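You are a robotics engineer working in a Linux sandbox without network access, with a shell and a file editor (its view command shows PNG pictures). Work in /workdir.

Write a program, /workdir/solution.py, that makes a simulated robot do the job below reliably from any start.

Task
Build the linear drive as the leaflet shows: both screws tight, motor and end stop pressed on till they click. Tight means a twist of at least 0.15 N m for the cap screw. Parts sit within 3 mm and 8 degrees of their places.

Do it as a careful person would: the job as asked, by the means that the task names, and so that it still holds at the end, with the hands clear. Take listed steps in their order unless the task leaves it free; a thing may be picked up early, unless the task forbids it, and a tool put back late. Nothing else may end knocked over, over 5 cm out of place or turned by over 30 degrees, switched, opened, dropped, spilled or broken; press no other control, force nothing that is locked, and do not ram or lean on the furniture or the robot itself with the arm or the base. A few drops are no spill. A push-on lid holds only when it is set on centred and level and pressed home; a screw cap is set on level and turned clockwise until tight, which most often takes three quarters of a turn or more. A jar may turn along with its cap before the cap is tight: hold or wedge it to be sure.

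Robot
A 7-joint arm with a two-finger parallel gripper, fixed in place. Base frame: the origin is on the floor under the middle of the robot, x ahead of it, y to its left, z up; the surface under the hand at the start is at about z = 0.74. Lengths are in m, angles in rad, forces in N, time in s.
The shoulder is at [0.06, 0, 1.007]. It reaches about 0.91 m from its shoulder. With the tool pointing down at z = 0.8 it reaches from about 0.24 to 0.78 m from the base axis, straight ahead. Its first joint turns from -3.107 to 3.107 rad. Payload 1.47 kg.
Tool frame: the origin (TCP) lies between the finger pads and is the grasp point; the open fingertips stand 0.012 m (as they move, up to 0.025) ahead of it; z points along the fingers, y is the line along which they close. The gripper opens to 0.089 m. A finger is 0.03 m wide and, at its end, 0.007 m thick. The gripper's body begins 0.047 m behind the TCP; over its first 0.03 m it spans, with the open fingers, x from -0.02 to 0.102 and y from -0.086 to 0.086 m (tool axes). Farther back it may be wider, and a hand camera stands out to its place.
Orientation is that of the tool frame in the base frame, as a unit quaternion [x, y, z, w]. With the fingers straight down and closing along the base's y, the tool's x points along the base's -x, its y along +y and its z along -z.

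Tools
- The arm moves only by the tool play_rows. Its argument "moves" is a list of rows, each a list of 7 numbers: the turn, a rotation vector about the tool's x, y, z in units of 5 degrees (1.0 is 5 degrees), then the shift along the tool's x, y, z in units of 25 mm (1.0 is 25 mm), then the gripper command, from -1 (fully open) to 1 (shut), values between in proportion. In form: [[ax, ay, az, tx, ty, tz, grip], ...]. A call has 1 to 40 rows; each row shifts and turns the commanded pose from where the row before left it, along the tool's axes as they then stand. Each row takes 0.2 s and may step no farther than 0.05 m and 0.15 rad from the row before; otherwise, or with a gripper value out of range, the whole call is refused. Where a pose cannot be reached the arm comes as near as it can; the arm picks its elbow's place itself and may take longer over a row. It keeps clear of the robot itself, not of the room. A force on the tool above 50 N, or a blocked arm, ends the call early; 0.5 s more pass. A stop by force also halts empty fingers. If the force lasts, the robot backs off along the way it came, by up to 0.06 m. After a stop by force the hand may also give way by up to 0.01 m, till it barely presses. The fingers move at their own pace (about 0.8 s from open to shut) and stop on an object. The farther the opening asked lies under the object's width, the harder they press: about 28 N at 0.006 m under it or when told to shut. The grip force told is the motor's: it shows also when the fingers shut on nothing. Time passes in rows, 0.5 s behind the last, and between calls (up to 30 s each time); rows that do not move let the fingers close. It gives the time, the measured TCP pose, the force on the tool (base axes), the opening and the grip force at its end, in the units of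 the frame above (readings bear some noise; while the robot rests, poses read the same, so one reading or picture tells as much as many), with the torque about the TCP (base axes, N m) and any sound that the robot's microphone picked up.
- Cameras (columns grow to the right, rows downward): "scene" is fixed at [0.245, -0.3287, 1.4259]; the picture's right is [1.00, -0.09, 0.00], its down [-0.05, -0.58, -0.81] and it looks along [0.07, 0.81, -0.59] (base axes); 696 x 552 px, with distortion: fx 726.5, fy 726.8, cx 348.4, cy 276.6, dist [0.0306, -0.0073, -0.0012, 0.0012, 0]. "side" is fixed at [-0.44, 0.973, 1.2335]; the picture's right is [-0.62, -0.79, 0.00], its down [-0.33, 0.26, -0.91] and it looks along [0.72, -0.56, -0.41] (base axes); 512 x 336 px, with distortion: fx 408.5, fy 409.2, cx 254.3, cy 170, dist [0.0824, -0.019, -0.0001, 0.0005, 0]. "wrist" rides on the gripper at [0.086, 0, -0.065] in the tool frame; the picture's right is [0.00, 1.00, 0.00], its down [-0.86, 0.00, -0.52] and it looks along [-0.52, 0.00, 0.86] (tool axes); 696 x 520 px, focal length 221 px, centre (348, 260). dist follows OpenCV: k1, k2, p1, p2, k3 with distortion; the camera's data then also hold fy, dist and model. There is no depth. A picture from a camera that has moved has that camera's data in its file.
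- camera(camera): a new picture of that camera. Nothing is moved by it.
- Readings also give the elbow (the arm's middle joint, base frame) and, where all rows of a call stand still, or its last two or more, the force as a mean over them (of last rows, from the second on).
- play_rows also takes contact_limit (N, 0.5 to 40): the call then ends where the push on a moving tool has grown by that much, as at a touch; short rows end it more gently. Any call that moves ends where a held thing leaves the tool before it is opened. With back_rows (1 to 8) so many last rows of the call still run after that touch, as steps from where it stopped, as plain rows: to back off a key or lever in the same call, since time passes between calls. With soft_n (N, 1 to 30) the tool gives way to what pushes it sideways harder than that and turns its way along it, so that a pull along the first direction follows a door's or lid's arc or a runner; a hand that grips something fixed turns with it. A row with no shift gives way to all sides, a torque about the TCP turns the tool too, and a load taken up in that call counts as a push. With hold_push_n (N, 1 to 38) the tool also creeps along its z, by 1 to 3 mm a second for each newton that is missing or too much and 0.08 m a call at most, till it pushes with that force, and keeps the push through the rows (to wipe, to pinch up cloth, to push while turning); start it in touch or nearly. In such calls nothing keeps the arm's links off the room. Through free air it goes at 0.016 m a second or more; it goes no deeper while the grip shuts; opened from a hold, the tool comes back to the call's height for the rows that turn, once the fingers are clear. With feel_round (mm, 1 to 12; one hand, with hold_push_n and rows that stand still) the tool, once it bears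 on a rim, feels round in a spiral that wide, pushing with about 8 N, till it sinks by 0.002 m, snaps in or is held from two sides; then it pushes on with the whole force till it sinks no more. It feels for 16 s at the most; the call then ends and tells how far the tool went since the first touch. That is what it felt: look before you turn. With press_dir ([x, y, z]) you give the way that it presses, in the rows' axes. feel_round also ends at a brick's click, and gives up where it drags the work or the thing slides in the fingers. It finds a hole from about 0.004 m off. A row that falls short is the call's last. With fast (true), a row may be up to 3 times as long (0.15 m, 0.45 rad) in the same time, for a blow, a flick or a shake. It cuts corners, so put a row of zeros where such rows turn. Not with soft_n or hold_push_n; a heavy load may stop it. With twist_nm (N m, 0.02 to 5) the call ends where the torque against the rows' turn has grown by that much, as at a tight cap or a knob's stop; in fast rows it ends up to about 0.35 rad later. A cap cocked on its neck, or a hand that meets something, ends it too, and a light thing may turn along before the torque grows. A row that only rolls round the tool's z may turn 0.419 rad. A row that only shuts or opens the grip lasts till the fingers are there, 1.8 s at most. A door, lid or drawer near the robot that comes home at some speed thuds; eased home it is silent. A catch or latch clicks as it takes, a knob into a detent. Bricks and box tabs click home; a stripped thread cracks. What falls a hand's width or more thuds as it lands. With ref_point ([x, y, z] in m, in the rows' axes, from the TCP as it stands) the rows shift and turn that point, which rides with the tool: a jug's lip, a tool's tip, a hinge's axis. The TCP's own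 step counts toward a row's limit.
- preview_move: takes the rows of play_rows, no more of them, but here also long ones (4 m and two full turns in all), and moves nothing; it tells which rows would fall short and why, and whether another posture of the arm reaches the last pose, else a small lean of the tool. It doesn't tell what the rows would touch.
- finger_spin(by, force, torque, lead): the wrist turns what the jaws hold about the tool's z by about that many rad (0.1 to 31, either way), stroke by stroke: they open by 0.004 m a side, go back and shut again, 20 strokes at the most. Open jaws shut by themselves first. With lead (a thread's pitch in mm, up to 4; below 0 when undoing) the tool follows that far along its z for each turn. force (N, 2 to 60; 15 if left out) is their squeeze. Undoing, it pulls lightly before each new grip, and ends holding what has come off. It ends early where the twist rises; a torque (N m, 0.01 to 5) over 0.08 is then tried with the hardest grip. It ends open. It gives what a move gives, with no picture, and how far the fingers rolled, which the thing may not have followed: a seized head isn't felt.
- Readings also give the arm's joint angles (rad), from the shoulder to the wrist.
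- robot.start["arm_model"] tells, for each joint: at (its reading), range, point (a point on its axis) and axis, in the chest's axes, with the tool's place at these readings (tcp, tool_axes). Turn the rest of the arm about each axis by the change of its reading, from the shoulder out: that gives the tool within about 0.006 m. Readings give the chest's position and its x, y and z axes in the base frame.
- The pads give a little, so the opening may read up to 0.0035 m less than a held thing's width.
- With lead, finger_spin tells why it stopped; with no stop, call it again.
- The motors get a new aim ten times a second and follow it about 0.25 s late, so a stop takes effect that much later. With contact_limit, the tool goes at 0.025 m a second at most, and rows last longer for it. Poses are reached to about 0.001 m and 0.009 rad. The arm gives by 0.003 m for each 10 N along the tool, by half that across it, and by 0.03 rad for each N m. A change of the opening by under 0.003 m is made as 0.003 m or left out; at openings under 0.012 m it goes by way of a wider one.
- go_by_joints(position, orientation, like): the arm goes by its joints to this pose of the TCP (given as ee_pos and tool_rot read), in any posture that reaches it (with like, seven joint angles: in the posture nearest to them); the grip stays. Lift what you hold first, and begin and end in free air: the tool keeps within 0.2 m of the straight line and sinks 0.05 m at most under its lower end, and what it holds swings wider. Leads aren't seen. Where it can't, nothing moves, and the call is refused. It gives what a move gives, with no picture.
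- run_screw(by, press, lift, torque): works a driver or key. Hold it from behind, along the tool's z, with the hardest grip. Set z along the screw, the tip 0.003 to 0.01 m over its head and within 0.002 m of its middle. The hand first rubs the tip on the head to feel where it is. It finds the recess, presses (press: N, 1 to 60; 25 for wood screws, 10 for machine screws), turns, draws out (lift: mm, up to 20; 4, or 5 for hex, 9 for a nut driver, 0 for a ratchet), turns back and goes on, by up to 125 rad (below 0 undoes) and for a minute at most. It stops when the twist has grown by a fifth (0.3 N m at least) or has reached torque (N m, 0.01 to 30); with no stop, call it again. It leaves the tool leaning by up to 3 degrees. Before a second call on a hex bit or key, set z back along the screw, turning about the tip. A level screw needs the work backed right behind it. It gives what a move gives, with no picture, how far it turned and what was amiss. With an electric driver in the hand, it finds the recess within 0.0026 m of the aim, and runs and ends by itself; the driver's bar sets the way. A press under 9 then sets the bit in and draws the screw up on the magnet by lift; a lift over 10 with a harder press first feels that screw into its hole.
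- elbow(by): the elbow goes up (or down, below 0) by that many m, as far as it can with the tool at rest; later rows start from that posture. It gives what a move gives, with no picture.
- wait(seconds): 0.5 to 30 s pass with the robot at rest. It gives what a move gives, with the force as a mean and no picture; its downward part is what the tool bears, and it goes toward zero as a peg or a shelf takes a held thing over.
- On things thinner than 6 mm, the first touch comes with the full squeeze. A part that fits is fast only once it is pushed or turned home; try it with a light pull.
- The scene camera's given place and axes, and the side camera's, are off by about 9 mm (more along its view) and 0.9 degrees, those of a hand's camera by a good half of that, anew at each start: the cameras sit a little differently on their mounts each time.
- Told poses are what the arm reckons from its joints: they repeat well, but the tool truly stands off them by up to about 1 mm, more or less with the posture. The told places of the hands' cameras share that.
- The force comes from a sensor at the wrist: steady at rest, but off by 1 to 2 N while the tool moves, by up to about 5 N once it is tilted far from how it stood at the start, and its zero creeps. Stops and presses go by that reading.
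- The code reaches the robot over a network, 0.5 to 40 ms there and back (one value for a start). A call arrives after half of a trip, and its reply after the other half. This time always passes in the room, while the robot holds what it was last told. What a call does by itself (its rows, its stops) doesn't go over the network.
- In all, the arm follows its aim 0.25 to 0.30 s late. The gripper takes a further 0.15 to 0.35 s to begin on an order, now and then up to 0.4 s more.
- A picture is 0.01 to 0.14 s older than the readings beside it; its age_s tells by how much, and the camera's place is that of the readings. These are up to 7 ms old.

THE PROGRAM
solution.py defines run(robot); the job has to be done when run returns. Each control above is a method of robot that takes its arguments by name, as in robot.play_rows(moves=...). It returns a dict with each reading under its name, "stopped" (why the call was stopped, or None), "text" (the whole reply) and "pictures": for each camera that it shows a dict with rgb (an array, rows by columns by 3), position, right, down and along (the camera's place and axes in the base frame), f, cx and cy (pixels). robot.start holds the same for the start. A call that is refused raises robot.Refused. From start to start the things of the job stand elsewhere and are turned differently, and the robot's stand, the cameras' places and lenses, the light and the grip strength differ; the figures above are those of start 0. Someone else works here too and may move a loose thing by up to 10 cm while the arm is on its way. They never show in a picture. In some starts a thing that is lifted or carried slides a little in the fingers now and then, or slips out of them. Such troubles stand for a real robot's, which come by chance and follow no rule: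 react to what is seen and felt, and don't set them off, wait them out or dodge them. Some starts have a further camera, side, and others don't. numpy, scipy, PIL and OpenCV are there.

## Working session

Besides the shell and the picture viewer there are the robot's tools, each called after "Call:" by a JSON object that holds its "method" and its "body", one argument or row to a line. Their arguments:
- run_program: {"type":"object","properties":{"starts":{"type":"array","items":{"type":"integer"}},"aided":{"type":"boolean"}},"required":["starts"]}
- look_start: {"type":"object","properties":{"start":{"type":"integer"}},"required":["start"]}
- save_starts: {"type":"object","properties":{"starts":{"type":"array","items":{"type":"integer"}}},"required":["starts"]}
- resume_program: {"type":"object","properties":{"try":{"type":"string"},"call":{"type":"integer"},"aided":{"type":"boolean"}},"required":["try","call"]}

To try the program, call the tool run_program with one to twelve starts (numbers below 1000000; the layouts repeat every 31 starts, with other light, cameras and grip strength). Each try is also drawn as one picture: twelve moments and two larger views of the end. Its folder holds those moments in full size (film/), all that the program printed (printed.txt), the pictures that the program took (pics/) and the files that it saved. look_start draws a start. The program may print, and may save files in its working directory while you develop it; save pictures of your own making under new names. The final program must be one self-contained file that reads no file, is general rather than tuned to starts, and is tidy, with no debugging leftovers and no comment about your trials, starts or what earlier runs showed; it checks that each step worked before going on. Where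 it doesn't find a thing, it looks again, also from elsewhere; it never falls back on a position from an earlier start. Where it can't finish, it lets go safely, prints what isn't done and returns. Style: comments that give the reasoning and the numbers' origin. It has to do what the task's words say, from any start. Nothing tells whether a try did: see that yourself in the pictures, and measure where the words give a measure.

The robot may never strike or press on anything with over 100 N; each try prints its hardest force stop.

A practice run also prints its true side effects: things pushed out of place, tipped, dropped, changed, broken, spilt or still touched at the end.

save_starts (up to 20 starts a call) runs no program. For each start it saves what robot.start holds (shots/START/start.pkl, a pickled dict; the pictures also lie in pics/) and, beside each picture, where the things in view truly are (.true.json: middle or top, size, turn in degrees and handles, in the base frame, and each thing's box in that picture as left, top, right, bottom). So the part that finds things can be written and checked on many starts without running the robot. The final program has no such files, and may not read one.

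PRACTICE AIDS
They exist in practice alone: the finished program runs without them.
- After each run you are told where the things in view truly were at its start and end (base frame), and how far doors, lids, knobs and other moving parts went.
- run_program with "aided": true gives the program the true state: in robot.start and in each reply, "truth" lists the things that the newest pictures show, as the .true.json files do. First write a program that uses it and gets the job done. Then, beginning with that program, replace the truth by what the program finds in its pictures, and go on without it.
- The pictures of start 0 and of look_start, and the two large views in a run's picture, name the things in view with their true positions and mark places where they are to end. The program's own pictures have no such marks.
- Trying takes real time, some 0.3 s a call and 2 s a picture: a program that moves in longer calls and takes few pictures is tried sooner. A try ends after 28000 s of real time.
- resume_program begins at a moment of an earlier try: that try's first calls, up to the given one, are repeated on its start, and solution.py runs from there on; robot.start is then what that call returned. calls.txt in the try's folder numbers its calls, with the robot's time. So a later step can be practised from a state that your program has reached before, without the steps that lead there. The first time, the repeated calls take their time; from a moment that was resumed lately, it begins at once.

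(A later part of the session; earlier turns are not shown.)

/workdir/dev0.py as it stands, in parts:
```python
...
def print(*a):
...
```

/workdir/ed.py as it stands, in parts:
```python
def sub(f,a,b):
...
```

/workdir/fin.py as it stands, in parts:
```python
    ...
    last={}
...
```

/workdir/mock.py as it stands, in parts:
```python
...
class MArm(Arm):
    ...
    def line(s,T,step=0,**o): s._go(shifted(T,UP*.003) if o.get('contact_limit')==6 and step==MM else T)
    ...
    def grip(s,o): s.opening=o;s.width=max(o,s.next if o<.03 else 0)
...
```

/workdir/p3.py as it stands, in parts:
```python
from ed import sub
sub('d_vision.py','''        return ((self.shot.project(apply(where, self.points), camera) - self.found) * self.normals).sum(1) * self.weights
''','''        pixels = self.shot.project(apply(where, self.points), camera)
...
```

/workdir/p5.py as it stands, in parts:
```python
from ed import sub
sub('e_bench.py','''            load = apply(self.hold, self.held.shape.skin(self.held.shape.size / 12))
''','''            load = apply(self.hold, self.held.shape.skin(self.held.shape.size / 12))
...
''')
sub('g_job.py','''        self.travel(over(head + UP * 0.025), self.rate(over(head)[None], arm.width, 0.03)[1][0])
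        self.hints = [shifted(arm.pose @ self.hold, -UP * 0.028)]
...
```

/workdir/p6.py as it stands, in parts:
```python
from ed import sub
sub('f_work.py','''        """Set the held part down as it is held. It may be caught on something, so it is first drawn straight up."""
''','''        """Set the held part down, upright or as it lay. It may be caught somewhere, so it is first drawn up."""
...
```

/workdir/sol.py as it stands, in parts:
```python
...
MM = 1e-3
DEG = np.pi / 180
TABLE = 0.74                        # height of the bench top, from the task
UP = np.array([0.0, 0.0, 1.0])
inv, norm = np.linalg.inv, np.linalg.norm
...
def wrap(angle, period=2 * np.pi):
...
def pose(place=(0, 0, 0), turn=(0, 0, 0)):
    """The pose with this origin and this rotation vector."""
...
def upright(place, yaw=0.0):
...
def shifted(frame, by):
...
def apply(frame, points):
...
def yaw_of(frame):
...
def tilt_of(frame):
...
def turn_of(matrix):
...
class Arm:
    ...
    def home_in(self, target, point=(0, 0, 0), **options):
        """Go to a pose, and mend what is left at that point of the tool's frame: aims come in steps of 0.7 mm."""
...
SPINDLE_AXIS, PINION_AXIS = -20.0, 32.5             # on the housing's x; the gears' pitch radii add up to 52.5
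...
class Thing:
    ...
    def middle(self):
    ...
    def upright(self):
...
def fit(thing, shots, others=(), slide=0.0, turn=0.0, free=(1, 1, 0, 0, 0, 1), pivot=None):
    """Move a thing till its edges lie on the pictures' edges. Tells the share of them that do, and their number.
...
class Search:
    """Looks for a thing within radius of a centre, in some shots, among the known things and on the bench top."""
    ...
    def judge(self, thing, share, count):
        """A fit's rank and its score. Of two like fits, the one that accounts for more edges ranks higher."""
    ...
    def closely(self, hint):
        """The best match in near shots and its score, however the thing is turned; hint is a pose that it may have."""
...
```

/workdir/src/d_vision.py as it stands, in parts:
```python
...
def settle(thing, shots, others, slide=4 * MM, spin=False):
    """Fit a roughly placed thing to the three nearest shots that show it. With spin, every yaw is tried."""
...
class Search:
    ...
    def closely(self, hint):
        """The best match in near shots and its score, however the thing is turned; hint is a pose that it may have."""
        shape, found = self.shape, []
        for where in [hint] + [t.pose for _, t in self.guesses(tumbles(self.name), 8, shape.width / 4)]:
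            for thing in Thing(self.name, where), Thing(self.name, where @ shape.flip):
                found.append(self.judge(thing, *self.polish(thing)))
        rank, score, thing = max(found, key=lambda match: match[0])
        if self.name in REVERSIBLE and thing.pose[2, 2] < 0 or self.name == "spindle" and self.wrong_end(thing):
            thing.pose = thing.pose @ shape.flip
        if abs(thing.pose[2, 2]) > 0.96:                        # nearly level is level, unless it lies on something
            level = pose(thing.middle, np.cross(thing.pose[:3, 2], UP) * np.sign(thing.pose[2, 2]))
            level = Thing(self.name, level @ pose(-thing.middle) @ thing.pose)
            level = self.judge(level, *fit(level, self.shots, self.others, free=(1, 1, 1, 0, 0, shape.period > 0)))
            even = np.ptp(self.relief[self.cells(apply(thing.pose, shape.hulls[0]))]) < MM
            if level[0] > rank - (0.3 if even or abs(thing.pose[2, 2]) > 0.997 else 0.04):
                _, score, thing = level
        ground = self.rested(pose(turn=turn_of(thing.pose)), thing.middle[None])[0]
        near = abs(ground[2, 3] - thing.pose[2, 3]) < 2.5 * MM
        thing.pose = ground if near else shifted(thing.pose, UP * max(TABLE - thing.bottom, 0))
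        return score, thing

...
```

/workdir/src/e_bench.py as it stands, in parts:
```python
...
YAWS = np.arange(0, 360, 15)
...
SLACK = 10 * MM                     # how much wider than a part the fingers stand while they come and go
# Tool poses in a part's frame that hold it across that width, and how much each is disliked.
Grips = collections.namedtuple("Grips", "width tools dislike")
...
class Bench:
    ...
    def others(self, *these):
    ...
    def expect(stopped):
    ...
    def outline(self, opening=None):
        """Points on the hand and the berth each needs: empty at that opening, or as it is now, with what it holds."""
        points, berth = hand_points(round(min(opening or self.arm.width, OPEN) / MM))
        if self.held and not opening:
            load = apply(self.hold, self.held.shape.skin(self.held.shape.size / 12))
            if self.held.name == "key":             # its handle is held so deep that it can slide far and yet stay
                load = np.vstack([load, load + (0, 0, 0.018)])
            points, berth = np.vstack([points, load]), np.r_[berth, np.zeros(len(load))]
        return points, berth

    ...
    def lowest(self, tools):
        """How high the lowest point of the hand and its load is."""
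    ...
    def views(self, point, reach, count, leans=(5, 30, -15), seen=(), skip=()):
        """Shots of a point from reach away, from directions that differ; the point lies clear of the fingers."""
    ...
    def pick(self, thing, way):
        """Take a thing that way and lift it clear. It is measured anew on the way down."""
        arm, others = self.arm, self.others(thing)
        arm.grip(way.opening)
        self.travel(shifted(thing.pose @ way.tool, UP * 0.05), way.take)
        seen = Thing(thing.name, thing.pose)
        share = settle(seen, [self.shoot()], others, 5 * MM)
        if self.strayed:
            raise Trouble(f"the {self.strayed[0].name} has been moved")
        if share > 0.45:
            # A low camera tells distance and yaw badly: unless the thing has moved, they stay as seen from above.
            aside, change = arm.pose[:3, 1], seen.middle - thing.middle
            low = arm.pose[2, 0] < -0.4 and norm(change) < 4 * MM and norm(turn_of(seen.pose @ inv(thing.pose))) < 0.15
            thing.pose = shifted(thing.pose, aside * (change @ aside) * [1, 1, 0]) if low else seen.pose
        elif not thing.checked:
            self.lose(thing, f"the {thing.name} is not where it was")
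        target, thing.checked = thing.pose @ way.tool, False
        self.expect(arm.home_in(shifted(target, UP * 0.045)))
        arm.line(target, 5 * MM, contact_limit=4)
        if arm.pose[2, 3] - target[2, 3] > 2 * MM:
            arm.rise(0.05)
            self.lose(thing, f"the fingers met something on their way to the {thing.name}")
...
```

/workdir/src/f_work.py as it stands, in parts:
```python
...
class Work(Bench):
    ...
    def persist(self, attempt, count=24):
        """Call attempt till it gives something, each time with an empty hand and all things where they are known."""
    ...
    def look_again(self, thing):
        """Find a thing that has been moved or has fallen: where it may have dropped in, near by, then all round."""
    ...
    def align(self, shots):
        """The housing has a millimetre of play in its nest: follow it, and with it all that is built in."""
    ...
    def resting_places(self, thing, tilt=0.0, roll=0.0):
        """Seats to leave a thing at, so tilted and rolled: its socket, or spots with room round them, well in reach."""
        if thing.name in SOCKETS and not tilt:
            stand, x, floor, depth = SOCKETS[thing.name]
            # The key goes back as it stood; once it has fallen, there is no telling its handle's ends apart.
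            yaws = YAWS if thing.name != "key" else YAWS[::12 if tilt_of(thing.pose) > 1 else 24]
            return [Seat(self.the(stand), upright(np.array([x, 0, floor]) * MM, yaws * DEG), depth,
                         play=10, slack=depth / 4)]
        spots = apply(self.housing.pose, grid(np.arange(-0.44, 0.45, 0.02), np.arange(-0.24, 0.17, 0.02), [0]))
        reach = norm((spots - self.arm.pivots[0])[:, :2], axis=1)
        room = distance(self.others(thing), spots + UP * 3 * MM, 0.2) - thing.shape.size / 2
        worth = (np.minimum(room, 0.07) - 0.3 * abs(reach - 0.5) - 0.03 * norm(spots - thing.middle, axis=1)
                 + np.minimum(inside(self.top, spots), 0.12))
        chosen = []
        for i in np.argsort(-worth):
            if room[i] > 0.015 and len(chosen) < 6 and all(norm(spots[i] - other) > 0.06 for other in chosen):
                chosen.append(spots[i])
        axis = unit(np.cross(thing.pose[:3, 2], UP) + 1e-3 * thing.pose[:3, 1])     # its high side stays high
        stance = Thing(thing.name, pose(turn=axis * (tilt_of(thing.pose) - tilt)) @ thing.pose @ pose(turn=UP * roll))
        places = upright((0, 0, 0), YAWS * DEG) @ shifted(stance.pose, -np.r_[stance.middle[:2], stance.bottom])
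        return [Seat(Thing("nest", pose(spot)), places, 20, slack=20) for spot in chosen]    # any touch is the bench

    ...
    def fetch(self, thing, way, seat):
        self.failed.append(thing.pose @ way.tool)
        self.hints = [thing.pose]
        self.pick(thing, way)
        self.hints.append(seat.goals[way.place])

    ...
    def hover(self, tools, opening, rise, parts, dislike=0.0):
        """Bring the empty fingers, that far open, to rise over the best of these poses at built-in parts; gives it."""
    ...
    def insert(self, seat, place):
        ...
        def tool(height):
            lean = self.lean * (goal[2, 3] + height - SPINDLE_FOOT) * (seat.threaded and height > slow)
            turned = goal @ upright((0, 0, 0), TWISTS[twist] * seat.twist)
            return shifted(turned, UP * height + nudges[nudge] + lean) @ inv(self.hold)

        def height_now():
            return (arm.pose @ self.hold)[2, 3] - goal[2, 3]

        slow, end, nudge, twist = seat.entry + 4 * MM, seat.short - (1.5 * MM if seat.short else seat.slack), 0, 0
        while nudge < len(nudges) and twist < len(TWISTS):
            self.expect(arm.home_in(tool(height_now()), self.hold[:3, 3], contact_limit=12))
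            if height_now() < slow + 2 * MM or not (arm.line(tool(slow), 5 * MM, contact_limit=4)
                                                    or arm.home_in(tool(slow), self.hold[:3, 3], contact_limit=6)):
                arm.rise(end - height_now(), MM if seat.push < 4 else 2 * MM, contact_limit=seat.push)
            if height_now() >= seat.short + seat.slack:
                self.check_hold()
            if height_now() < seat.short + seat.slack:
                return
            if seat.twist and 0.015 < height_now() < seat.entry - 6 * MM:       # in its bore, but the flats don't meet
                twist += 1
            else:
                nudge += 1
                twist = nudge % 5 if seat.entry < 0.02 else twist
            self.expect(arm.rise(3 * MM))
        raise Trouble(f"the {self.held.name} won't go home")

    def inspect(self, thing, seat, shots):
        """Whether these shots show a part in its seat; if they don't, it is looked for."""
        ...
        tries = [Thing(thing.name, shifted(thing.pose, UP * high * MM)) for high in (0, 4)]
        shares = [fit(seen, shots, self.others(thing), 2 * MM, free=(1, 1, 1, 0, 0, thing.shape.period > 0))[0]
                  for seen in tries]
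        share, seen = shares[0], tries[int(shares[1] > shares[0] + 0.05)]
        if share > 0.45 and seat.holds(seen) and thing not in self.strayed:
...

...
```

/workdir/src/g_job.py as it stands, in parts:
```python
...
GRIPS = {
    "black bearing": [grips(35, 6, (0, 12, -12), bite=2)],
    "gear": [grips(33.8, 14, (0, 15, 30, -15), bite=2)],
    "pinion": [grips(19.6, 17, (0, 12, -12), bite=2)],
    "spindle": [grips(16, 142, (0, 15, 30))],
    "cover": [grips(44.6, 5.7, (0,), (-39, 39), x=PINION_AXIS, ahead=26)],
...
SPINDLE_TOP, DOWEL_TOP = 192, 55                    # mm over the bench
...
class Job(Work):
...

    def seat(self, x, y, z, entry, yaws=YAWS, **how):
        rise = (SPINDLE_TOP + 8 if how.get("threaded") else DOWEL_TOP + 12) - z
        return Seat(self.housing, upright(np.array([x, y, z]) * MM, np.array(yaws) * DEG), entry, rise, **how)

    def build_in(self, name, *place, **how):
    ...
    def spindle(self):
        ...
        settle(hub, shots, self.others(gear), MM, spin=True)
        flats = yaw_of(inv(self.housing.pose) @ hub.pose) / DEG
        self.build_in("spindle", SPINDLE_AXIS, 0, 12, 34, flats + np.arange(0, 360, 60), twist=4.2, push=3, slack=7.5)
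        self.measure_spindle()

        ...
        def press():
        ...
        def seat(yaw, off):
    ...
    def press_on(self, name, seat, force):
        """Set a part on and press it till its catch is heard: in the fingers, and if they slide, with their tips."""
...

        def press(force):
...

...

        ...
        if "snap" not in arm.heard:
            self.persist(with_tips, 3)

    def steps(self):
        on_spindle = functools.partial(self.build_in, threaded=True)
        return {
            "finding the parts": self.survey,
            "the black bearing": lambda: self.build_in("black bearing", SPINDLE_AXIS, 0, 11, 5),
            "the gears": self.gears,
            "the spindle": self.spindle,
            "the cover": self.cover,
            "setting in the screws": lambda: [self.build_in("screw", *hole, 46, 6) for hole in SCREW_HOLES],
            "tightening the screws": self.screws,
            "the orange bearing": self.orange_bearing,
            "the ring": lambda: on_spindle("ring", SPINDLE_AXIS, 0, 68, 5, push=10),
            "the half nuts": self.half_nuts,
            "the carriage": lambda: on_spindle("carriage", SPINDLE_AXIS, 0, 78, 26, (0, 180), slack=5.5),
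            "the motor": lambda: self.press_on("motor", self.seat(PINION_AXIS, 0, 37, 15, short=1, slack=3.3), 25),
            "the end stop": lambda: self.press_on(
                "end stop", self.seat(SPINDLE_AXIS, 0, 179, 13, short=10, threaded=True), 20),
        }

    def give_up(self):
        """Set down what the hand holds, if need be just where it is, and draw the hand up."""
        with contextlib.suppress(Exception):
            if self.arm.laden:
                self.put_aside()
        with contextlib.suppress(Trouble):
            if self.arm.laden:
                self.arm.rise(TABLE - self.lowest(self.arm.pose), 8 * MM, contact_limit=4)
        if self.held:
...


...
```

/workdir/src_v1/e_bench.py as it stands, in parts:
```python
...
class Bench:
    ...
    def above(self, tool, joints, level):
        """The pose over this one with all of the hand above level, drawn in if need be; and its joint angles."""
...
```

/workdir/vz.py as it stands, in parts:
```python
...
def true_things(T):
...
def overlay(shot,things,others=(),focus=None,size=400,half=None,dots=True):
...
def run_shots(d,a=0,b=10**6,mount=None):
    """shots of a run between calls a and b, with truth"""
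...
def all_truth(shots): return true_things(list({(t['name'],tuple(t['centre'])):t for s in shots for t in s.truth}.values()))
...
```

```bash
cd /workdir && grep -H "found half" runs/03[2-9]*/log.txt runs/040*/log.txt | sed 's/runs.//;s/.log.txt//' | awk '{print $1,$2,$(NF-2),$NF}' | column -c 200; echo; for r in 036 038 039; do python fin.py $r | cut -d'|' -f1,2; done; grep -A8 "STEP.*end stop" runs/03[689]*/log.txt runs/040*/log.txt | grep -e "press 20" | sed 's/runs.//;s/.log.txt//' | cut -c1-75 | column -c 200
```

```text
036_start105 spin -0.5  0.7 z842.0 | stop -0.5  2.1 z929.0 
036_start107 spin -0.5  0.7 z842.0 | stop -0.5  2.1 z929.0 
036_start113 spin  0.2  0.0 z841.0 | stop  0.2  0.0 z928.0 
036_start115 spin -0.0  0.0 z841.0 | stop -0.0 -1.0 z928.0 
036_start117 spin  0.2  1.4 z842.0 | stop  1.6  2.8 z929.0 
036_start122 spin -0.0  1.0 z841.0 | stop  1.0  2.0 z929.0 
036_start123 spin -0.5 -0.7 z841.0 | stop  0.2 -1.4 z928.0 
036_start124 spin  0.2  0.0 z841.0 | stop -1.2  0.0 z928.0 
036_start125 spin  0.2  0.0 z841.0 | stop  0.2  0.0 z928.0 
036_start126 spin -1.2  0.0 z841.0 | stop -1.2  0.0 z928.0 
036_start127 spin  0.2  0.0 z841.0 | stop  0.2  1.4 z928.0 
036_start128 spin  0.9  0.7 z841.0 | stop  0.2  1.4 z928.0 
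038_start160 spin  0.2  1.4 z841.0 | stop -141.9 -212.8 z749.0 
038_start161 spin  0.0  1.0 z842.0 | stop  0.0  2.0 z929.0 
038_start162 spin -0.5  0.7 z841.0 | stop -0.5  0.7 z928.0 
038_start163 spin -1.2  0.0 z841.0 | stop -1.2  0.0 z928.0 
038_start164 spin -0.5  0.7 z842.0 | stop -1.9  2.1 z929.0 
038_start165 spin -0.5  0.7 z842.0 | stop -0.5  2.1 z929.0 
038_start166 spin  0.9  0.7 z841.0 | stop 114.8 195.2 z749.0 
038_start168 spin  0.2  1.4 z841.0 | stop  0.2  1.4 z929.0 
038_start170 spin  0.2  0.0 z841.0 | stop  0.2  0.0 z928.0 
038_start171 spin -0.5  0.7 z841.0 | stop -0.5  0.7 z928.0 
038_start172 spin  0.0  0.0 z841.0 | stop  0.0  0.0 z928.0 
038_start173 spin -0.5  0.7 z842.0 | stop -0.5  2.1 z929.0 
039_start191 spin -0.5  0.7 z842.0 | stop -0.5  2.1 z929.0 
039_start193 spin  0.2  1.4 z841.0 | stop -0.5  2.1 z929.0 
039_start197 spin -0.5 -0.7 z841.0 | stop  0.2  0.0 z928.0 
039_start205 spin  8.0  0.0 z849.0 | stop 52.0 145.0 z749.0 
039_start207 spin -0.0  0.0 z841.0 | stop -0.0  0.0 z929.0 
039_start208 spin -1.0  1.0 z842.0 | stop -2.0  2.0 z929.0 
039_start209 spin  0.2  0.0 z841.0 | stop  0.2  1.4 z928.0 
039_start211 spin  0.9 -0.7 z841.0 | stop -152.5 107.5 z749.0 
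039_start212 spin  0.2  1.4 z842.0 | stop  0.2  2.8 z929.0 
039_start213 spin -0.5 -0.7 z841.0 | stop -0.5 -0.7 z928.0 
039_start214 spin  0.2  0.0 z841.0 | stop  0.2  1.4 z928.0 
039_start216 spin -0.5  0.7 z842.0 | stop -1.2  2.8 z929.0 bash: column: command not found
bash: column: command not found
```

```bash
cd /workdir && grep -H "found half" runs/03[2-9]*/log.txt runs/040*/log.txt | sed 's/runs.//;s/.log.txt//' | awk '{printf "%s %s %s; ", $1,$2,$NF}'; echo; for d in runs/03[689]_* runs/040_*; do grep -A12 "STEP.*end stop" $d/log.txt | awk -v d=$d '/inserted/{l=$7} /press 20/{p=$0} /press 1 /{q=$0} END{sub(/ *press 20/,"",p);sub(/\].*/,"]",p);sub(/ *press 1/,"",q);sub(/\].*/,"]",q); print substr(d,6),"lean",l,p,q}'; done
```

```text
038_start160: 894 89/90); 038_start160: 915 90/90); 038_start160: 936 90/90); 038_start160: 957 89/90); 038_start160: 978 90/90); 038_start160: 999 90/90); 038_start160: 1020 90/90); 038_start160: 1041 90/90); 038_start160: 1062 90/90); 038_start160: 1083 90/90); 038_start160: 1104 90/90); 038_start160: 1125 89/90); 038_start160: 1146 89/90); 038_start160: 1167 90/90); 038_start160: 1188 90/90); 038_start163: 776 0/0); 038_start171: 1134 89/90); 038_start171: 1204 0/0); 038_start172: 1269 90/90); 038_start172: 1369 91/90); 038_start172: 1404 0/0); 039_start191: 651 90/90); 039_start191: 735 90/90); 039_start191: 774 0/0); 039_start208: 965 0/0); 039_start208: 996 0/0); 039_start212: 834 89/90); 039_start212: 913 91/90); 039_start212: 961 0/0); 039_start213: 692 0/0); 040_start205: 706 90/90); 040_start205: 735 0/0); 040_start205: 797 0/0); 040_start237: 755 180/0); 040_start237: 791 89/90); 040_start237: 829 140/90); 040_start237: 850 90/90); 040_start237: 908 0/0); 040_start246: 743 180/180); 040_start246: 791 180/180); 040_start246: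 825 89/90); 040_start246: 868 91/90); 040_start246: 912 0/0); 
036_start105 lean 0  
036_start107 lean 0  
036_start113 lean -0  
036_start115 lean -15  
036_start117 lean 0  
036_start122 lean -0  
036_start123 lean 1  
036_start124 lean -15  
036_start125 lean 0  
036_start126 lean 15  
036_start127 lean 14  
036_start128 lean 15  
038_start160 lean   
038_start161 lean 0  [ 3.8 -0.5 -8.6]  [-3.1  0.   0.3]
038_start162 lean 0  [ 0.7  3.4 -8.5]  [-0.7 -2.6 -0.1]
038_start163 lean -0  [  2.1   2.7 -12.5]  [-1.8 -2.  -0.1]
038_start164 lean 0  [  1.3   2.5 -11.7]  [-1.3 -2.3  0.1]
038_start165 lean 0  [ 1.3  2.8 -9.9]  [-1.1 -3.  -0.3]
038_start166 lean   
038_start168 lean 0  [  1.5   1.6 -14.3]  [-0.7 -1.5  0.2]
038_start170 lean -0  [ 1.5  2.3 -9.3]  [-1.2 -2.1  0.1]
038_start171 lean -0  [  1.9   2.3 -10.8]  [-1.9 -1.8  0.1]
038_start172 lean 0  [ 2.5  1.4 -8.1]  [-2.3 -1.4  0.2]
038_start173 lean 0  [  1.1   2.3 -14.3]  [-1.2 -2.  -0.1]
039_start191 lean -0  [ 1.3  2.9 -8.7]  [-0.8 -2.5  0.4]
039_start193 lean -0  [  0.4   2.9 -14.6]  [-0.3 -2.3  0.3]
039_start197 lean 30  [  1.8   2.4 -12.1]  [-1.8 -1.9  0. ]
039_start205 lean   
039_start207 lean -15  [  2.8  -0.4 -11.4]  [-2.1  0.4 -0.1]
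039_start208 lean 15  [  2.3   1.2 -14.7]  [-1.5 -0.8 -0.1]
039_start209 lean -15  [  1.6   2.5 -10.8] 
039_start211 lean   
039_start212 lean -15  [  0.8   2.5 -14.3]  [-1.4 -2.2 -0.1]
039_start213 lean 0  [  1.5   3.1 -10.5]  [-1.5 -2.9  0. ]
039_start214 lean -1  [ 1.2  2.  -9.9]  [-0.2 -1.8  0.2]
039_start216 lean 0  [  1.5   2.  -10.3]  [-1.8 -2.4  0.3]
040_start205 lean 15  [ 3.3  2.4 -8.1]  [-2.  -1.3  0. ]
040_start211 lean 15  [  0.8   2.1 -13.1]  [-0.5 -2.  -0.3]
040_start217 lean 15  [ 1.9  2.4 -8.1]  [-1.9 -1.5 -0.1]
040_start218 lean 0  [  1.2   2.4 -11.2]  [-0.6 -1.5  0.1]
040_start219 lean 15  [  1.1   1.4 -14.2]  [-0.8 -0.7  0. ]
040_start220 lean 15  [ 3.3  2.5 -8.7]  [-2.5 -2.   0.4]
040_start221 lean 14  [  0.9   2.1 -12.3]  [-1.1 -1.9  0. ]
040_start229 lean   
040_start231 lean 0  [  0.8   2.1 -11.5]  [-1.3 -1.   0.2]
040_start237 lean 0  [  1.1   2.6 -10. ]  [-0.6 -2.2 -0.2]
040_start241 lean 1  [  1.7   2.9 -12.7]  [-1.5 -2.4  0.1]
040_start246 lean -0  [ 3.8  1.2 -8.8]  [-3.2 -0.8  0.2]
```

```bash
cd /workdir && cat > t67.py <<'E'
from vz import *
import sys,re,glob
ev=[];ims=[]
for f in sorted(glob.glob('runs/03[89]*/log.txt')+glob.glob('runs/040*/log.txt')):
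    for l in open(f):
        m=re.match(r'\s*(\d+) \d+s found half nut \[(.*?)\].*tilt (\d+)/(\d+)',l)
        if m and m.group(4) in('0','180'): ev.append((f.split('/')[1],int(m.group(1)),np.array(m.group(2).split(),float),m.group(3),m.group(4)))
for d,n,c,got,tr in ev:
    S=run_shots(d,n-22,n)[-3:];TT=all_truth(S);t=min([t for t in TT if t.name=='half nut'],key=lambda t:norm(np.array(t.t['centre'])-c))
    O=[o for o in TT if o is not t and o.t['tilt']<5];se=Search('half nut',S,O,c,.015)
    r=[]
    P=t.pose
    if tr=='180': 
        g=se.closely(t.pose)[1];P=g.pose if g.pose[2,2]<0 else g.pose@g.shape.flip
    for W in (P,P@t.shape.flip):
        x=Thing('half nut',W);a=fit(x,S,O,free=(1,1,1,0,0,1));r.append('%.3f (share %.2f n %d z %.1f)'%(se.judge(x,*a)[0],*a,x.middle[2]*1e3))
    print(d,n,got,tr,'right',r[0],'wrong',r[1],flush=True)
    if len(ims)<5 and ('237' in d or '246' in d): ims.append(np.hstack([overlay(s,[Thing('half nut',P)],O,size=300,dots=False) for s in S]))
cv2.imwrite('v/a.png',np.vstack(ims))
E
python t67.py
```

```text
038_start163 776 0 0 right 3.561 (share 0.89 n 334 z 753.1) wrong 3.255 (share 0.70 n 273 z 751.6)
038_start171 1204 0 0 right 3.505 (share 0.87 n 294 z 753.3) wrong 3.223 (share 0.73 n 243 z 751.4)
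038_start172 1404 0 0 right 3.453 (share 0.83 n 296 z 752.9) wrong 3.284 (share 0.77 n 235 z 751.0)
039_start191 774 0 0 right 3.585 (share 0.89 n 342 z 752.8) wrong 3.417 (share 0.79 n 299 z 751.5)
039_start208 965 0 0 right 3.393 (share 0.78 n 331 z 752.9) wrong 3.197 (share 0.69 n 264 z 751.3)
039_start208 996 0 0 right 3.364 (share 0.76 n 328 z 752.8) wrong 3.241 (share 0.70 n 268 z 751.2)
039_start212 961 0 0 right 3.258 (share 0.71 n 326 z 752.4) wrong 3.156 (share 0.67 n 270 z 750.9)
039_start213 692 0 0 right 3.607 (share 0.93 n 333 z 753.0) wrong 3.368 (share 0.81 n 270 z 751.3)
040_start205 735 0 0 right 3.580 (share 0.91 n 325 z 752.9) wrong 3.391 (share 0.81 n 273 z 751.3)
040_start205 797 0 0 right 3.560 (share 0.91 n 305 z 753.1) wrong 3.257 (share 0.74 n 233 z 751.4)
040_start237 755 180 0 right 3.485 (share 0.88 n 340 z 753.3) wrong 3.295 (share 0.76 n 271 z 751.6)
040_start237 908 0 0 right 3.632 (share 0.92 n 354 z 753.0) wrong 3.386 (share 0.78 n 290 z 751.4)
040_start246 743 180 180 right 3.195 (share 0.72 n 237 z 752.6) wrong 3.060 (share 0.60 n 298 z 754.3)
040_start246 791 180 180 right 3.524 (share 0.91 n 261 z 752.6) wrong 3.307 (share 0.72 n 320 z 754.1)
040_start246 912 0 0 right 3.291 (share 0.72 n 317 z 753.0) wrong 3.186 (share 0.70 n 265 z 751.0)
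```

View /workdir/v/a.png

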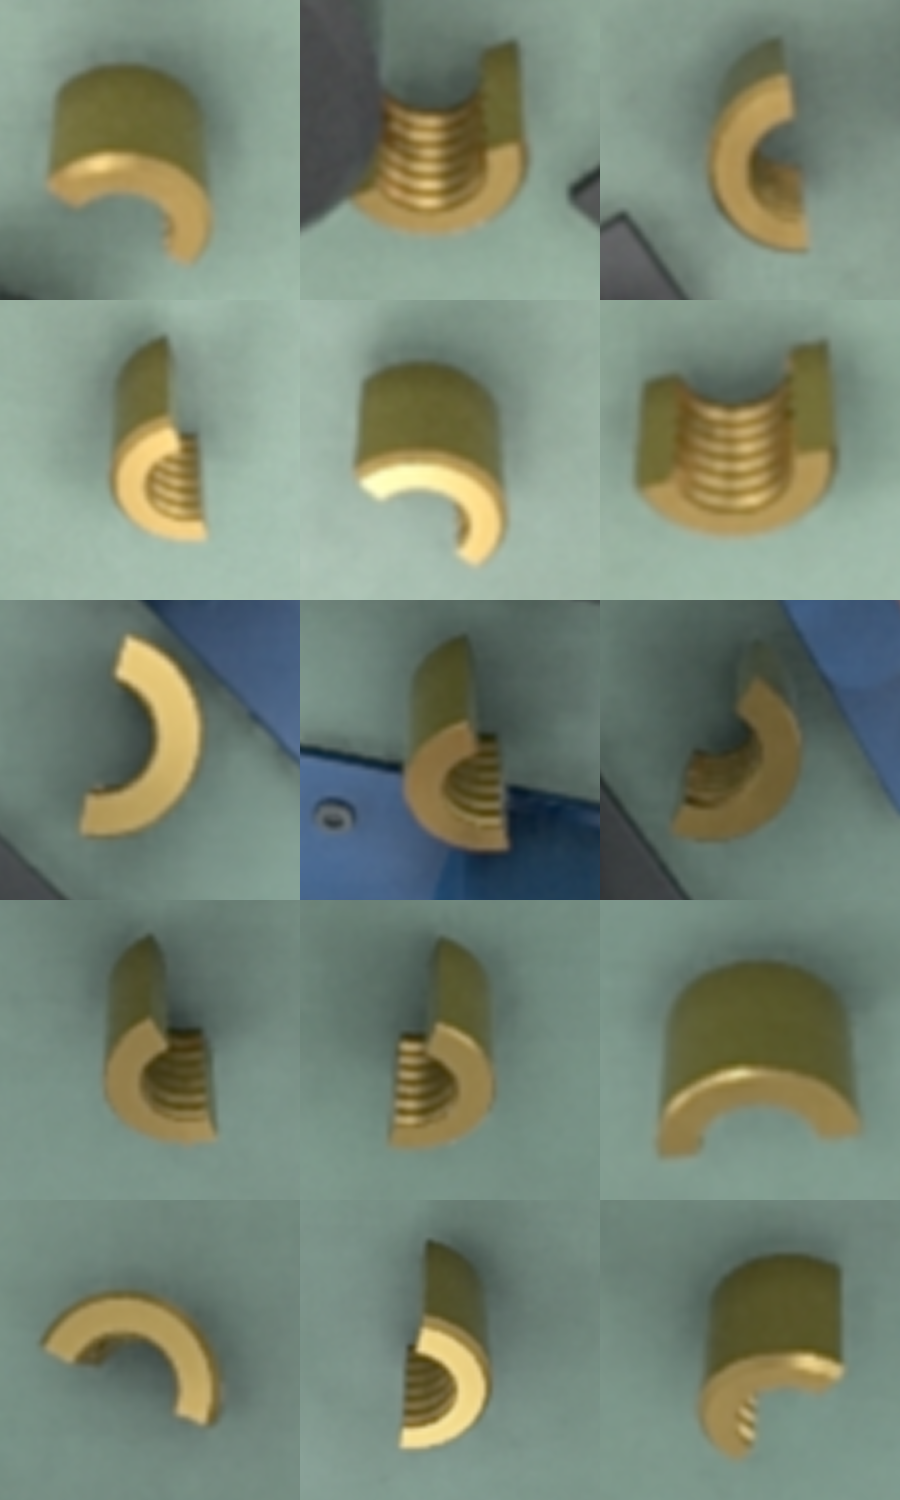

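```bash
cd /workdir && cp -r src src_v5
python - <<'E'
from ed import sub
sub('e_bench.py','''        if share > 0.45:
            # A low camera tells distance and yaw badly: unless the thing has moved, they stay as seen from above.
            aside, change = arm.pose[:3, 1], seen.middle - thing.middle
            low = arm.pose[2, 0] < -0.4 and norm(change) < 4 * MM and norm(turn_of(seen.pose @ inv(thing.pose))) < 0.15
            thing.pose''','''        # A low camera tells distance and yaw badly: they stay as seen from above, or have to be seen so anew.
        low, aside, change = arm.pose[2, 0] < -0.4, arm.pose[:3, 1], seen.middle - thing.middle
        if share > 0.45 and not (low and norm(change) > 4 * MM):
            thing.pose''')
sub('e_bench.py','''            if self.held.name == "key":             # its handle is held so deep that it can slide far and yet stay
                load = np.vstack([load, load + (0, 0, 0.018)])
''','''            if self.held.name in TALL:
                load = np.vstack([load, load + (0, 0, SAG * MM)])
''')
sub('e_bench.py','''# Tool poses in a part's frame''','''TALL, SAG = ("key", "spindle", "motor"), 18         # held so deep that they can slide that many mm and yet stay
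# Tool poses in a part's frame''')
sub('f_work.py','''upright(np.array([x, 0, floor]) * MM, yaws * DEG), depth,
                         play=10''','''upright(np.array([x, 0, floor]) * MM, yaws * DEG), depth, depth + 12 + SAG,
                         play=10''')
sub('f_work.py','''        slow, end, nudge, twist = seat.entry + 4 * MM, seat.short - (1.5 * MM if seat.short else seat.slack), 0, 0
''','''        def sound():
            """A picture can miss that a long, shiny part has slid: its foot feels that on the rim of its hole."""
            arm.rise(seat.rise - height_now(), 5 * MM, contact_limit=8)
            self.expect(arm.line(shifted(tool(seat.rise), 0.01 * arm.pose[:3, 1]), contact_limit=8))
            if arm.rise(seat.entry - seat.rise - 6 * MM, 2 * MM, contact_limit=4):
                self.hold = inv(arm.pose) @ shifted(arm.pose @ self.hold, UP * (seat.entry - height_now()))

        slow, end, nudge, twist = seat.entry + 4 * MM, seat.short - (1.5 * MM if seat.short else seat.slack), 0, 0
        sounded = seat.entry < 0.03
''')
sub('f_work.py','''            if seat.twist and 0.015 < height_now() < seat.entry - 6 * MM:       # in its bore, but the flats don't meet
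                twist += 1
''','''            entered = height_now() < seat.entry - 6 * MM
            if entered and not sounded:
                sounded = True
                sound()
            elif entered and seat.twist and height_now() > 0.015:               # the flats don't meet
                twist += 1
''')
sub('f_work.py','''        shares = [fit(seen, shots, self.others(thing), 2 * MM, free=(1, 1, 1, 0, 0, thing.shape.period > 0))[0]
                  for seen in tries]
''','''        turn = 15 * DEG * (thing.name == "carriage")            # only its small pins show how it is turned
        shares = [fit(seen, shots, self.others(thing), 2 * MM, turn, (1, 1, 1, 0, 0, thing.shape.period > 0))[0]
                  for seen in tries]
''')
sub('f_work.py','''        self.hints = [thing.pose]
        self.look_again(thing)
''','''        self.hints = [(seen if share > 0.45 else thing).pose]
        self.look_again(thing)
''')
sub('d_vision.py','''        rank, score, thing = max(found, key=lambda match: match[0])
''','''        twin = Thing(self.name, max(found, key=lambda match: match[0])[2].pose @ shape.flip)
        found.append(self.judge(twin, *fit(twin, self.shots, self.others, free=(1,) * 6)))     # a chamfer may be all
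        rank, score, thing = max(found, key=lambda match: match[0])
''')
sub('g_job.py','''    def seat(self, x, y, z, entry, yaws=YAWS, **how):
        rise = (SPINDLE_TOP + 8 if how.get("threaded") else DOWEL_TOP + 12) - z
''','''    def seat(self, x, y, z, entry, yaws=YAWS, sag=0, **how):
        rise = (SPINDLE_TOP + 8 if how.get("threaded") else DOWEL_TOP + 12) - z + sag
''')
sub('g_job.py','''        flats = yaw_of(inv(self.housing.pose) @ hub.pose) / DEG
        self.build_in("spindle", SPINDLE_AXIS, 0, 12, 34, flats + np.arange(0, 360, 60), twist=4.2, push=3, slack=7.5)
''','''        flats = yaw_of(inv(self.housing.pose) @ hub.pose) / DEG + np.arange(0, 360, 60)
        self.build_in("spindle", SPINDLE_AXIS, 0, 12, 33, flats, SAG, twist=4.2, push=3, slack=7.5)
''')
sub('g_job.py','''            self.persist(with_tips, 3)

''','''            self.persist(with_tips, 3)
        return part

    def end_stop(self):
        """The arm gives outward as it presses, which can leave the spindle leaning by its play: it is set straight."""
        arm = self.arm
        stop = self.press_on("end stop", self.seat(SPINDLE_AXIS, 0, 179, 13, short=10, threaded=True), 20)
        _, tools, dislike = GRIPS["end stop"][0]

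        def straighten():
            seen, shots = Thing(stop.name, stop.pose), self.views(stop.middle, 0.12, 2, (5, 20), skip=[stop])
            self.align(shots)
            settle(seen, shots, self.others(stop))
            off = seen.middle - stop.middle
            if norm(off) > next(allowed):
                tool = self.hover(seen.pose @ tools, 0.036, 0.025, [stop], dislike)
                self.expect(arm.line(tool, 5 * MM, contact_limit=4))
                arm.grip(0)
                arm.home_in(shifted(tool, -off), contact_limit=6)
                arm.grip(0.036)
                arm.rise(0.05, 5 * MM, contact_limit=8)
                return False
            return True

        allowed = itertools.count(1.5 * MM, 0.5 * MM)           # the task allows 3 mm
        self.persist(straighten, 4)

''')
sub('g_job.py','''            "the motor": lambda: self.press_on("motor", self.seat(PINION_AXIS, 0, 37, 15, short=1, slack=3.3), 25),
            "the end stop": lambda: self.press_on(
                "end stop", self.seat(SPINDLE_AXIS, 0, 179, 13, short=10, threaded=True), 20),
''','''            "the motor": lambda: self.press_on(
                "motor", self.seat(PINION_AXIS, 0, 37, 15, sag=SAG, short=1, slack=3.3), 25),
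            "the end stop": self.end_stop,
''')
sub('g_job.py','''self.arm.rise(TABLE - self.lowest(self.arm.pose), 8 * MM''','''self.arm.rise(TABLE - SAG * MM - self.lowest(self.arm.pose), 8 * MM''')
E
cat xf.py | cut -c1-200; cat mock.py | cut -c1-220; cat build.py
```

```text
# ---- forced branches (dev only)
_S=int(_os.getcwd().split('start')[1].split('_')[0]) if 'runs' in _os.getcwd() else -1
def _lay_nut(s):
    t=[x for x in s.things if x.name=='half nut'][_S%2]
    for seat in s.resting_places(t):
        places=upright((0,0,0),YAWS*DEG)@pose((0,0,.008))@pose(turn=(0,-np.pi/2,0))@pose((0,0,-.013))
        seat2=Seat(seat.base,places,20,slack=1.5)
        way=s.plan(t,[PINCHES['half nut'][0].grips(t,seat2.goals[0])],seat2)
        if way:
            log('   FORCED lay half nut');s.fetch(t,way,seat2);s.place(way,seat2);s.strayed.append(t);return True
    log('   FORCED lay: no plan');return True
if _S in (205,212,191):
    _hn=Job.half_nuts
    def _hn2(s):
        s.persist(lambda:_lay_nut(s));_hn(s)
    Job.half_nuts=_hn2
# kinematic smoke test of the whole flow on true layouts (no pictures, no contacts)
from vz import *
import sol,sys,time,traceback
class Fake:
    class Refused(Exception): pass
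    def __init__(s,n): s.start=st.start(n)
class MArm(Arm):
    n=0
    def _go(s,T):
        j,c=s.solve(T[None],s.joints);s.joints=j[0];s.pose=T;s.n+=1
        if not np.isfinite(c[0]): s.bad=getattr(s,'bad',0)+1
    def play(s,rows,**o): s.heard+='snap ' if 'hold_push_n' in o else ''
    def line(s,T,step=0,**o): s._go(shifted(T,UP*.003) if o.get('contact_limit')==6 and step==MM else T)
    def jump(s,j): s.joints=j;s.pose=s.chain(j[None])[0][0];s.n+=1
    def grip(s,o): s.opening=o;s.width=max(o,s.next if o<.03 else 0)
    next=0
class L:
    def __init__(s,*a): pass
    def follow(s,h,shot): return h
class Sh: 
    def __init__(s,c): s.camera=c
class MJob(Job):
    def shoot(s,p=None): return Sh(s.arm.pose@s.mount)
    def pick(s,t,way):
        s.out.append('%s%s:%.1f'%('>' if s.sh else '',t.name[:4],way.cost));s.arm.next=way.width;Job.pick(s,t,way);s.arm.next=0
    def look_again(s,t):
        s.strayed.remove(t)
        if t.name in SQUAT and .1<tilt_of(t.pose)<.7: t.pose=upright([*t.middle[:2],TABLE])
        t.checked=True
    def inspect(s,*a): return True
    def tighten(s,screw,h): pass
    sh=0
    def shift(s,t,*a):
        s.sh+=1
        try: Job.shift(s,t,*a)
        finally: s.sh-=1
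    def squeeze(s,n):
        s.arm.next=.029;r=Job.squeeze(s,n);s.arm.next=0;return r
    def insert(s,seat,place): s.arm.line(shifted(seat.goals[place],UP*seat.short)@inv(s.hold))
    def measure_spindle(s): pass
sol.fit=lambda *a,**k:(1,200);sol.settle=lambda *a,**k:1;sol.Likeness=L;sol.seam=lambda *a:0
SCR=pickle.load(open('scr.pkl','rb'));LEAF=pickle.load(open('leaf.pkl','rb'))
for k,p in LEAF.items():
    if p[0,0]<0: LEAF[k]=p@pose((0,.153,0),(0,0,np.pi))
def world(n):
    j=MJob(Fake(n));j.arm=MArm(j.robot);j.out=[];T=st.truth(n);TT=true_things(T);H=true_H(TT);j.floor=TABLE
    j.housing=j.guide=j.add(Thing('housing',H),True);j.add(Thing('nest',H),True);j.built=[j.housing]
    for nm,p in (('spindle stand',(.16,.06,0)),('spindle',(.16,.06,.005)),('key stand',(.255,-.035,0)),('key',(.255,-.035,.004))): j.add(Thing(nm,H@pose(p)),'stand' in nm)
    j.add(Thing('leaflet',H@LEAF[n]),True)
    for t in TT:
        if t.name in LOOSE and not any(o.name==t.name and norm(o.middle-t.middle)<.005 for o in j.things):
            if t.t['tilt']>30:
                t.pose=pose(t.t['centre'])@upright((0,0,0),np.radians(t.t['yaw']))@pose(turn=(0,np.radians(t.t['tilt']),0))@pose(-t.shape.middle);t.pose=shifted(t.pose,UP*(TABLE-t.bottom))
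            if t.t['tilt']>30 and n in SCR: t.pose=SCR[n]
            j.add(t)
    for name in LOOSE:
        if sum(t.name==name for t in j.things)<LOOSE.count(name): j.out.append('(no %s)'%name);j.add(Thing(name,H@pose((-.05-.06*len(j.out),-.2,0))))
    j.top=ConvexHull(apply(H,grid([-.64,.64],[-.26,.44],[0]))[:,:2])
    return j
if __name__=='__main__':
  for n in eval(sys.argv[1]):
    j=world(n);t0=time.time();sol.print=lambda *a:j.out.append('['+a[0][14:]+']')
    try:
        for name,step in list(j.steps().items())[1:]: step()
    except (Stuck,Trouble) as e: j.out.append('STUCK '+name+str(e))
    except Exception: j.out.append(traceback.format_exc())
    print(n,*[o for o in dict.fromkeys(j.out) if not(o[-4]==':' and o[0]!='>' and float(o[-3:])<2)],'| %.0fs'%(time.time()-t0),getattr(j.arm,'bad',''),flush=True)
def why(j,tools,opening,skip=(),rise=.05):
    q,c=j.arm.solve(tools);pts,berth=j.outline(opening)
    for T,qq,cc in zip(tools,q,c):
        o=[]
        for t in j.others(*skip):
            r=min((distance([t],apply(shifted(T,UP*h),pts),.02)-berth).min() for h in np.linspace(0,rise,3))
            if r<.002: o.append('%s %.0f'%(t.name,r*1e3))
        print('  yaw %4.0f tilt %3.0f ik %.1f floor %.1f'%(yaw_of(inv(j.housing.pose)@T)/DEG,180-tilt_of(T)/DEG,cc,1e3*(apply(T,pts)[:,2]-berth-TABLE).min()),o,'rate %.1f'%j.rate(T[None],opening,rise,skip)[0][0])
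def plot(j,f='v/m.png'):
    im=np.full((560,1000,3),230,np.uint8);px=lambda p:np.int32(apply(inv(j.housing.pose),p)[...,:2]*[1000,-1000]+[500,300])
    for t in j.things:
        for h in t.shape.hulls: cv2.polylines(im,[cv2.convexHull(px(apply(t.pose,h)))],True,(0,0,0),1,cv2.LINE_AA)
        cv2.putText(im,t.name[:6],tuple(map(int,px(t.middle))),0,.4,(0,0,255),1)
    for r in (.3,.5,.7): cv2.circle(im,tuple(map(int,px(j.arm.pivots[0]))),int(r*1000),(200,150,0),1)
    return im
def from_state(f):
    s=pickle.load(open(f,'rb'));n=int(f.split('start')[1].split('/')[0])%31;j=MJob(Fake(n));j.arm=MArm(j.robot);j.out=[];j.things=[]
    for nm,p,fx,c in s['things']: j.add(Thing(nm,p),fx).checked=c
    j.housing,j.guide=j.things[s['housing']],j.things[s['guide']];j.built=[j.things[i] for i in s['built']];j.__dict__.update(s['plain']);j.arm.note(s['last']);return j
import sys,glob
src=''.join(open(f).read() for f in sorted(glob.glob('/workdir/src/*.py')))
open('/workdir/sol.py','w').write(src)
extra=''.join(open('/workdir/'+f).read() for f in sys.argv[1:])
open('/workdir/solution.py','w').write(src+('\n\n'+extra if extra else ''))
```

```bash
cd /workdir && python build.py && cat > t68.py <<'E'
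from vz import *
import re,sys,glob
for d in [x.split('/')[1] for p in sys.argv[1:] for x in sorted(glob.glob('runs/'+p))]:
    txt=open(f'runs/{d}/log.txt').read();m=re.search(r'STEP (\d+) the motor',txt)
    if not m: continue
    b=int(m.group(1));S=run_shots(d,b-3,b)
    if len(S)!=2: print(d,len(S));continue
    TT=true_things(S[0].truth);t=[t for t in TT if t.name=='carriage'][0];o=[];O=[x for x in TT if x is not t]
    for y0 in (-12,-7,-3,0,4,8,13):
        P=shifted(t.pose@upright((0,0,0),y0*DEG),np.random.uniform(-1,1,3)*[MM,MM,0]);r=[]
        tries=[Thing('carriage',shifted(P,UP*h*MM)) for h in (0,4)]
        sh=[fit(g,S,O,2*MM,15*DEG,(1,1,1,0,0,1))[0] for g in tries];g=tries[int(sh[1]>sh[0]+.05)]
        o.append('%5.1f(%.2f)'%(wrap(yaw_of(g.pose)-yaw_of(t.pose),np.pi)/DEG,sh[0]))
    print(d,*o,flush=True)
E
(python t68.py "036_*" "038_*" > t68a.out &  python t68.py "039_*" "040_*" > t68b.out; wait); cat t68a.out t68b.out
python - <<'E'
from vz import *
S=run_shots('040_start237',735,755)[-3:];TT=all_truth(S);c=np.array([.6413,.3766,.753]);t=min([t for t in TT if t.name=='half nut'],key=lambda t:norm(np.array(t.t['centre'])-c))
O=[o for o in TT if o is not t and o.t['tilt']<5]
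for dy in (16,-16,25,40):
    h=shifted(upright(t.middle,dy*DEG)@pose(-t.middle)@t.pose,[-.001,-.0018,0]);sc,g=Search('half nut',S,O,apply(h,t.shape.middle),.015).closely(h);print(sc,tilt_of(g.pose)/DEG)
E
```

```text
036_start105  -2.7(0.84)  -2.5(0.83)  -2.5(0.81)  -2.5(0.85)  -2.7(0.83)  -2.7(0.84)  -2.7(0.84)
036_start107  -0.1(0.82)  -0.1(0.81)  -0.2(0.83)  -1.1(0.80)  -0.0(0.81)  -0.9(0.81)  -1.5(0.80)
036_start113  -2.3(0.70)  -2.1(0.69)  -2.2(0.71)  -2.3(0.70)  -2.2(0.68)  -2.3(0.68)  -2.2(0.68)
036_start115  -0.3(0.80)  -0.4(0.81)  -0.5(0.81)  -0.2(0.79)  -0.2(0.77)  -0.4(0.79)  -0.3(0.80)
036_start117  -0.6(0.83)  -0.6(0.82)  -0.5(0.83)  -0.6(0.81)  -0.5(0.81)  -0.6(0.81)  -0.5(0.84)
036_start122  -0.4(0.78)  -0.5(0.78)  -0.5(0.78)  -0.5(0.77)  -0.4(0.80)  -0.5(0.76)  -0.5(0.75)
036_start123  -0.5(0.82)   0.2(0.76)  -3.7(0.80)  -0.1(0.82)  -3.0(0.80)  -3.0(0.79)   0.3(0.75)
036_start124  -1.2(0.69)  -1.2(0.69)  -1.3(0.70)  -1.3(0.69)  -1.3(0.69)  -1.3(0.70)  -1.3(0.70)
036_start125  -1.3(0.82)  -1.1(0.83)  -1.2(0.84)  -1.2(0.82)  -1.2(0.82)  -1.1(0.83)  -1.1(0.83)
036_start126  -5.1(0.69)  -5.1(0.70)  -5.1(0.69)   0.5(0.67)   0.2(0.68)   0.2(0.67)   0.2(0.66)
036_start127  -1.9(0.72)  -2.3(0.72)  -2.3(0.72)  -2.4(0.72)  -2.6(0.72)  -2.5(0.71)  -2.6(0.71)
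036_start128   0.4(0.75)   0.4(0.76)   0.4(0.76)   0.5(0.76)   0.3(0.75)   0.4(0.75)   0.4(0.76)
038_start161   0.3(0.70)   0.2(0.68)   0.1(0.69)   0.2(0.69)   0.2(0.69)   0.4(0.70)   0.1(0.69)
038_start162  -0.7(0.78)  -0.7(0.79)  -0.8(0.78)  -0.7(0.77)  -0.8(0.79)  -0.7(0.78)  -0.7(0.78)
038_start163  -1.3(0.71)  -1.6(0.71)  -1.3(0.71)  -1.4(0.70)  -1.4(0.70)  -0.9(0.68)  -2.0(0.71)
038_start164  -4.1(0.63)  -4.0(0.64)   1.1(0.64)   1.0(0.66)   1.1(0.68)   1.0(0.65)   1.0(0.66)
038_start165   0.2(0.73)   0.2(0.74)   0.2(0.72)   0.2(0.74)   0.2(0.74)   0.3(0.75)   0.2(0.75)
038_start168  -0.2(0.81)  -0.4(0.80)  -0.3(0.80)  -0.1(0.81)  -0.2(0.80)  -0.2(0.80)  -0.3(0.80)
038_start170  -1.2(0.72)  -1.0(0.72)  -1.1(0.72)  -1.1(0.72)  -1.1(0.73)  -1.1(0.72)  -1.1(0.72)
038_start171  -0.3(0.76)  -0.2(0.73)  -0.3(0.75)  -0.3(0.76)  -0.3(0.73)  -0.2(0.73)  -0.3(0.74)
038_start172  -1.1(0.73)  -1.1(0.73)  -1.1(0.72)  -1.1(0.73)  -1.1(0.73)  -1.3(0.73)  -1.1(0.74)
038_start173   1.2(0.71)   1.0(0.73)   0.9(0.72)   1.2(0.71)   0.7(0.73)   1.3(0.72)   1.1(0.72)
039_start191  -0.1(0.71)  -0.1(0.70)  -0.1(0.71)  -0.1(0.71)  -0.1(0.72)  -0.1(0.67)  -0.2(0.69)
039_start193  -1.0(0.69)  -1.0(0.68)  -1.1(0.68)  -0.8(0.68)  -1.0(0.68)  -0.9(0.68)  -0.9(0.67)
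039_start197  -2.3(0.73)  -2.3(0.73)  -2.3(0.73)  -2.3(0.73)  -2.3(0.73)  -2.1(0.72)  -2.3(0.73)
039_start207  -0.2(0.72)  -0.2(0.72)  -0.2(0.72)  -0.2(0.72)  -0.3(0.72)  -0.2(0.73)  -0.3(0.73)
039_start208  -0.1(0.71)  -0.2(0.74)  -0.2(0.73)  -0.1(0.73)  -0.1(0.74)  -0.2(0.73)  -0.2(0.73)
039_start209  -0.1(0.72)  -0.1(0.75)  -0.1(0.74)  -0.1(0.74)  -0.1(0.74)  -0.0(0.74)  -0.1(0.75)
039_start212  -0.2(0.73)  -0.2(0.71)  -0.2(0.72)  -0.1(0.71)   4.4(0.74)  -0.1(0.72)   4.3(0.74)
039_start213   0.4(0.81)   0.5(0.80)   0.4(0.80)   0.3(0.79)   0.7(0.83)   0.4(0.80)   0.4(0.80)
039_start214   0.4(0.70)   0.7(0.72)   0.7(0.72)   0.8(0.71)   0.8(0.73)   0.9(0.73)   0.8(0.71)
039_start216  -6.1(0.79)  -0.7(0.77)  -0.6(0.76)  -0.6(0.77)  -0.6(0.77)  -0.6(0.76)  -0.6(0.78)
040_start205  -0.5(0.78)  -0.5(0.77)  -0.2(0.79)  -0.3(0.77)   0.2(0.77)  -0.5(0.78)  -0.5(0.77)
040_start211  -4.8(0.69)  -0.1(0.69)  -0.2(0.69)  -0.2(0.69)  -0.1(0.69)  -0.2(0.69)  -0.1(0.68)
040_start217   0.2(0.78)   0.2(0.81)   0.2(0.81)   0.3(0.79)   0.2(0.81)   0.2(0.79)   6.6(0.77)
040_start218  -0.7(0.77)  -0.8(0.77)  -0.8(0.78)  -0.9(0.78)  -0.7(0.78)  -0.7(0.78)  -0.7(0.79)
040_start219  -1.9(0.77)  -2.1(0.77)  -2.1(0.78)  -2.1(0.77)  -2.1(0.77)   0.2(0.76)  -2.0(0.78)
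040_start220  -3.7(0.69)  -3.7(0.70)   0.4(0.70)   0.6(0.71)  -0.1(0.71)   0.3(0.71)   0.5(0.72)
040_start221   0.5(0.58)   0.5(0.57)   0.5(0.57)   0.5(0.57)   0.3(0.57)   0.4(0.57)   0.4(0.57)
040_start231  -0.8(0.78)  -0.8(0.78)  -0.7(0.77)  -0.7(0.79)  -0.8(0.78)  -0.8(0.77)  -0.4(0.74)
040_start237  -0.4(0.77)  -0.3(0.78)  -0.3(0.78)  -0.3(0.78)  -0.4(0.80)  -0.4(0.77)  -0.5(0.80)
040_start241  -5.8(0.66)  -5.7(0.67)   0.1(0.67)   0.1(0.67)   0.0(0.66)   0.0(0.67)   0.1(0.66)
040_start246   0.2(0.79)  -0.2(0.74)   0.1(0.77)  -0.3(0.77)  -0.0(0.77)  -0.2(0.76)   0.2(0.77)
1.7451995943408578 179.9999809472611
1.768914734223534 179.99999774112726
1.768527759984662 179.9999966933489
1.768527759984662 179.9999966933489
```

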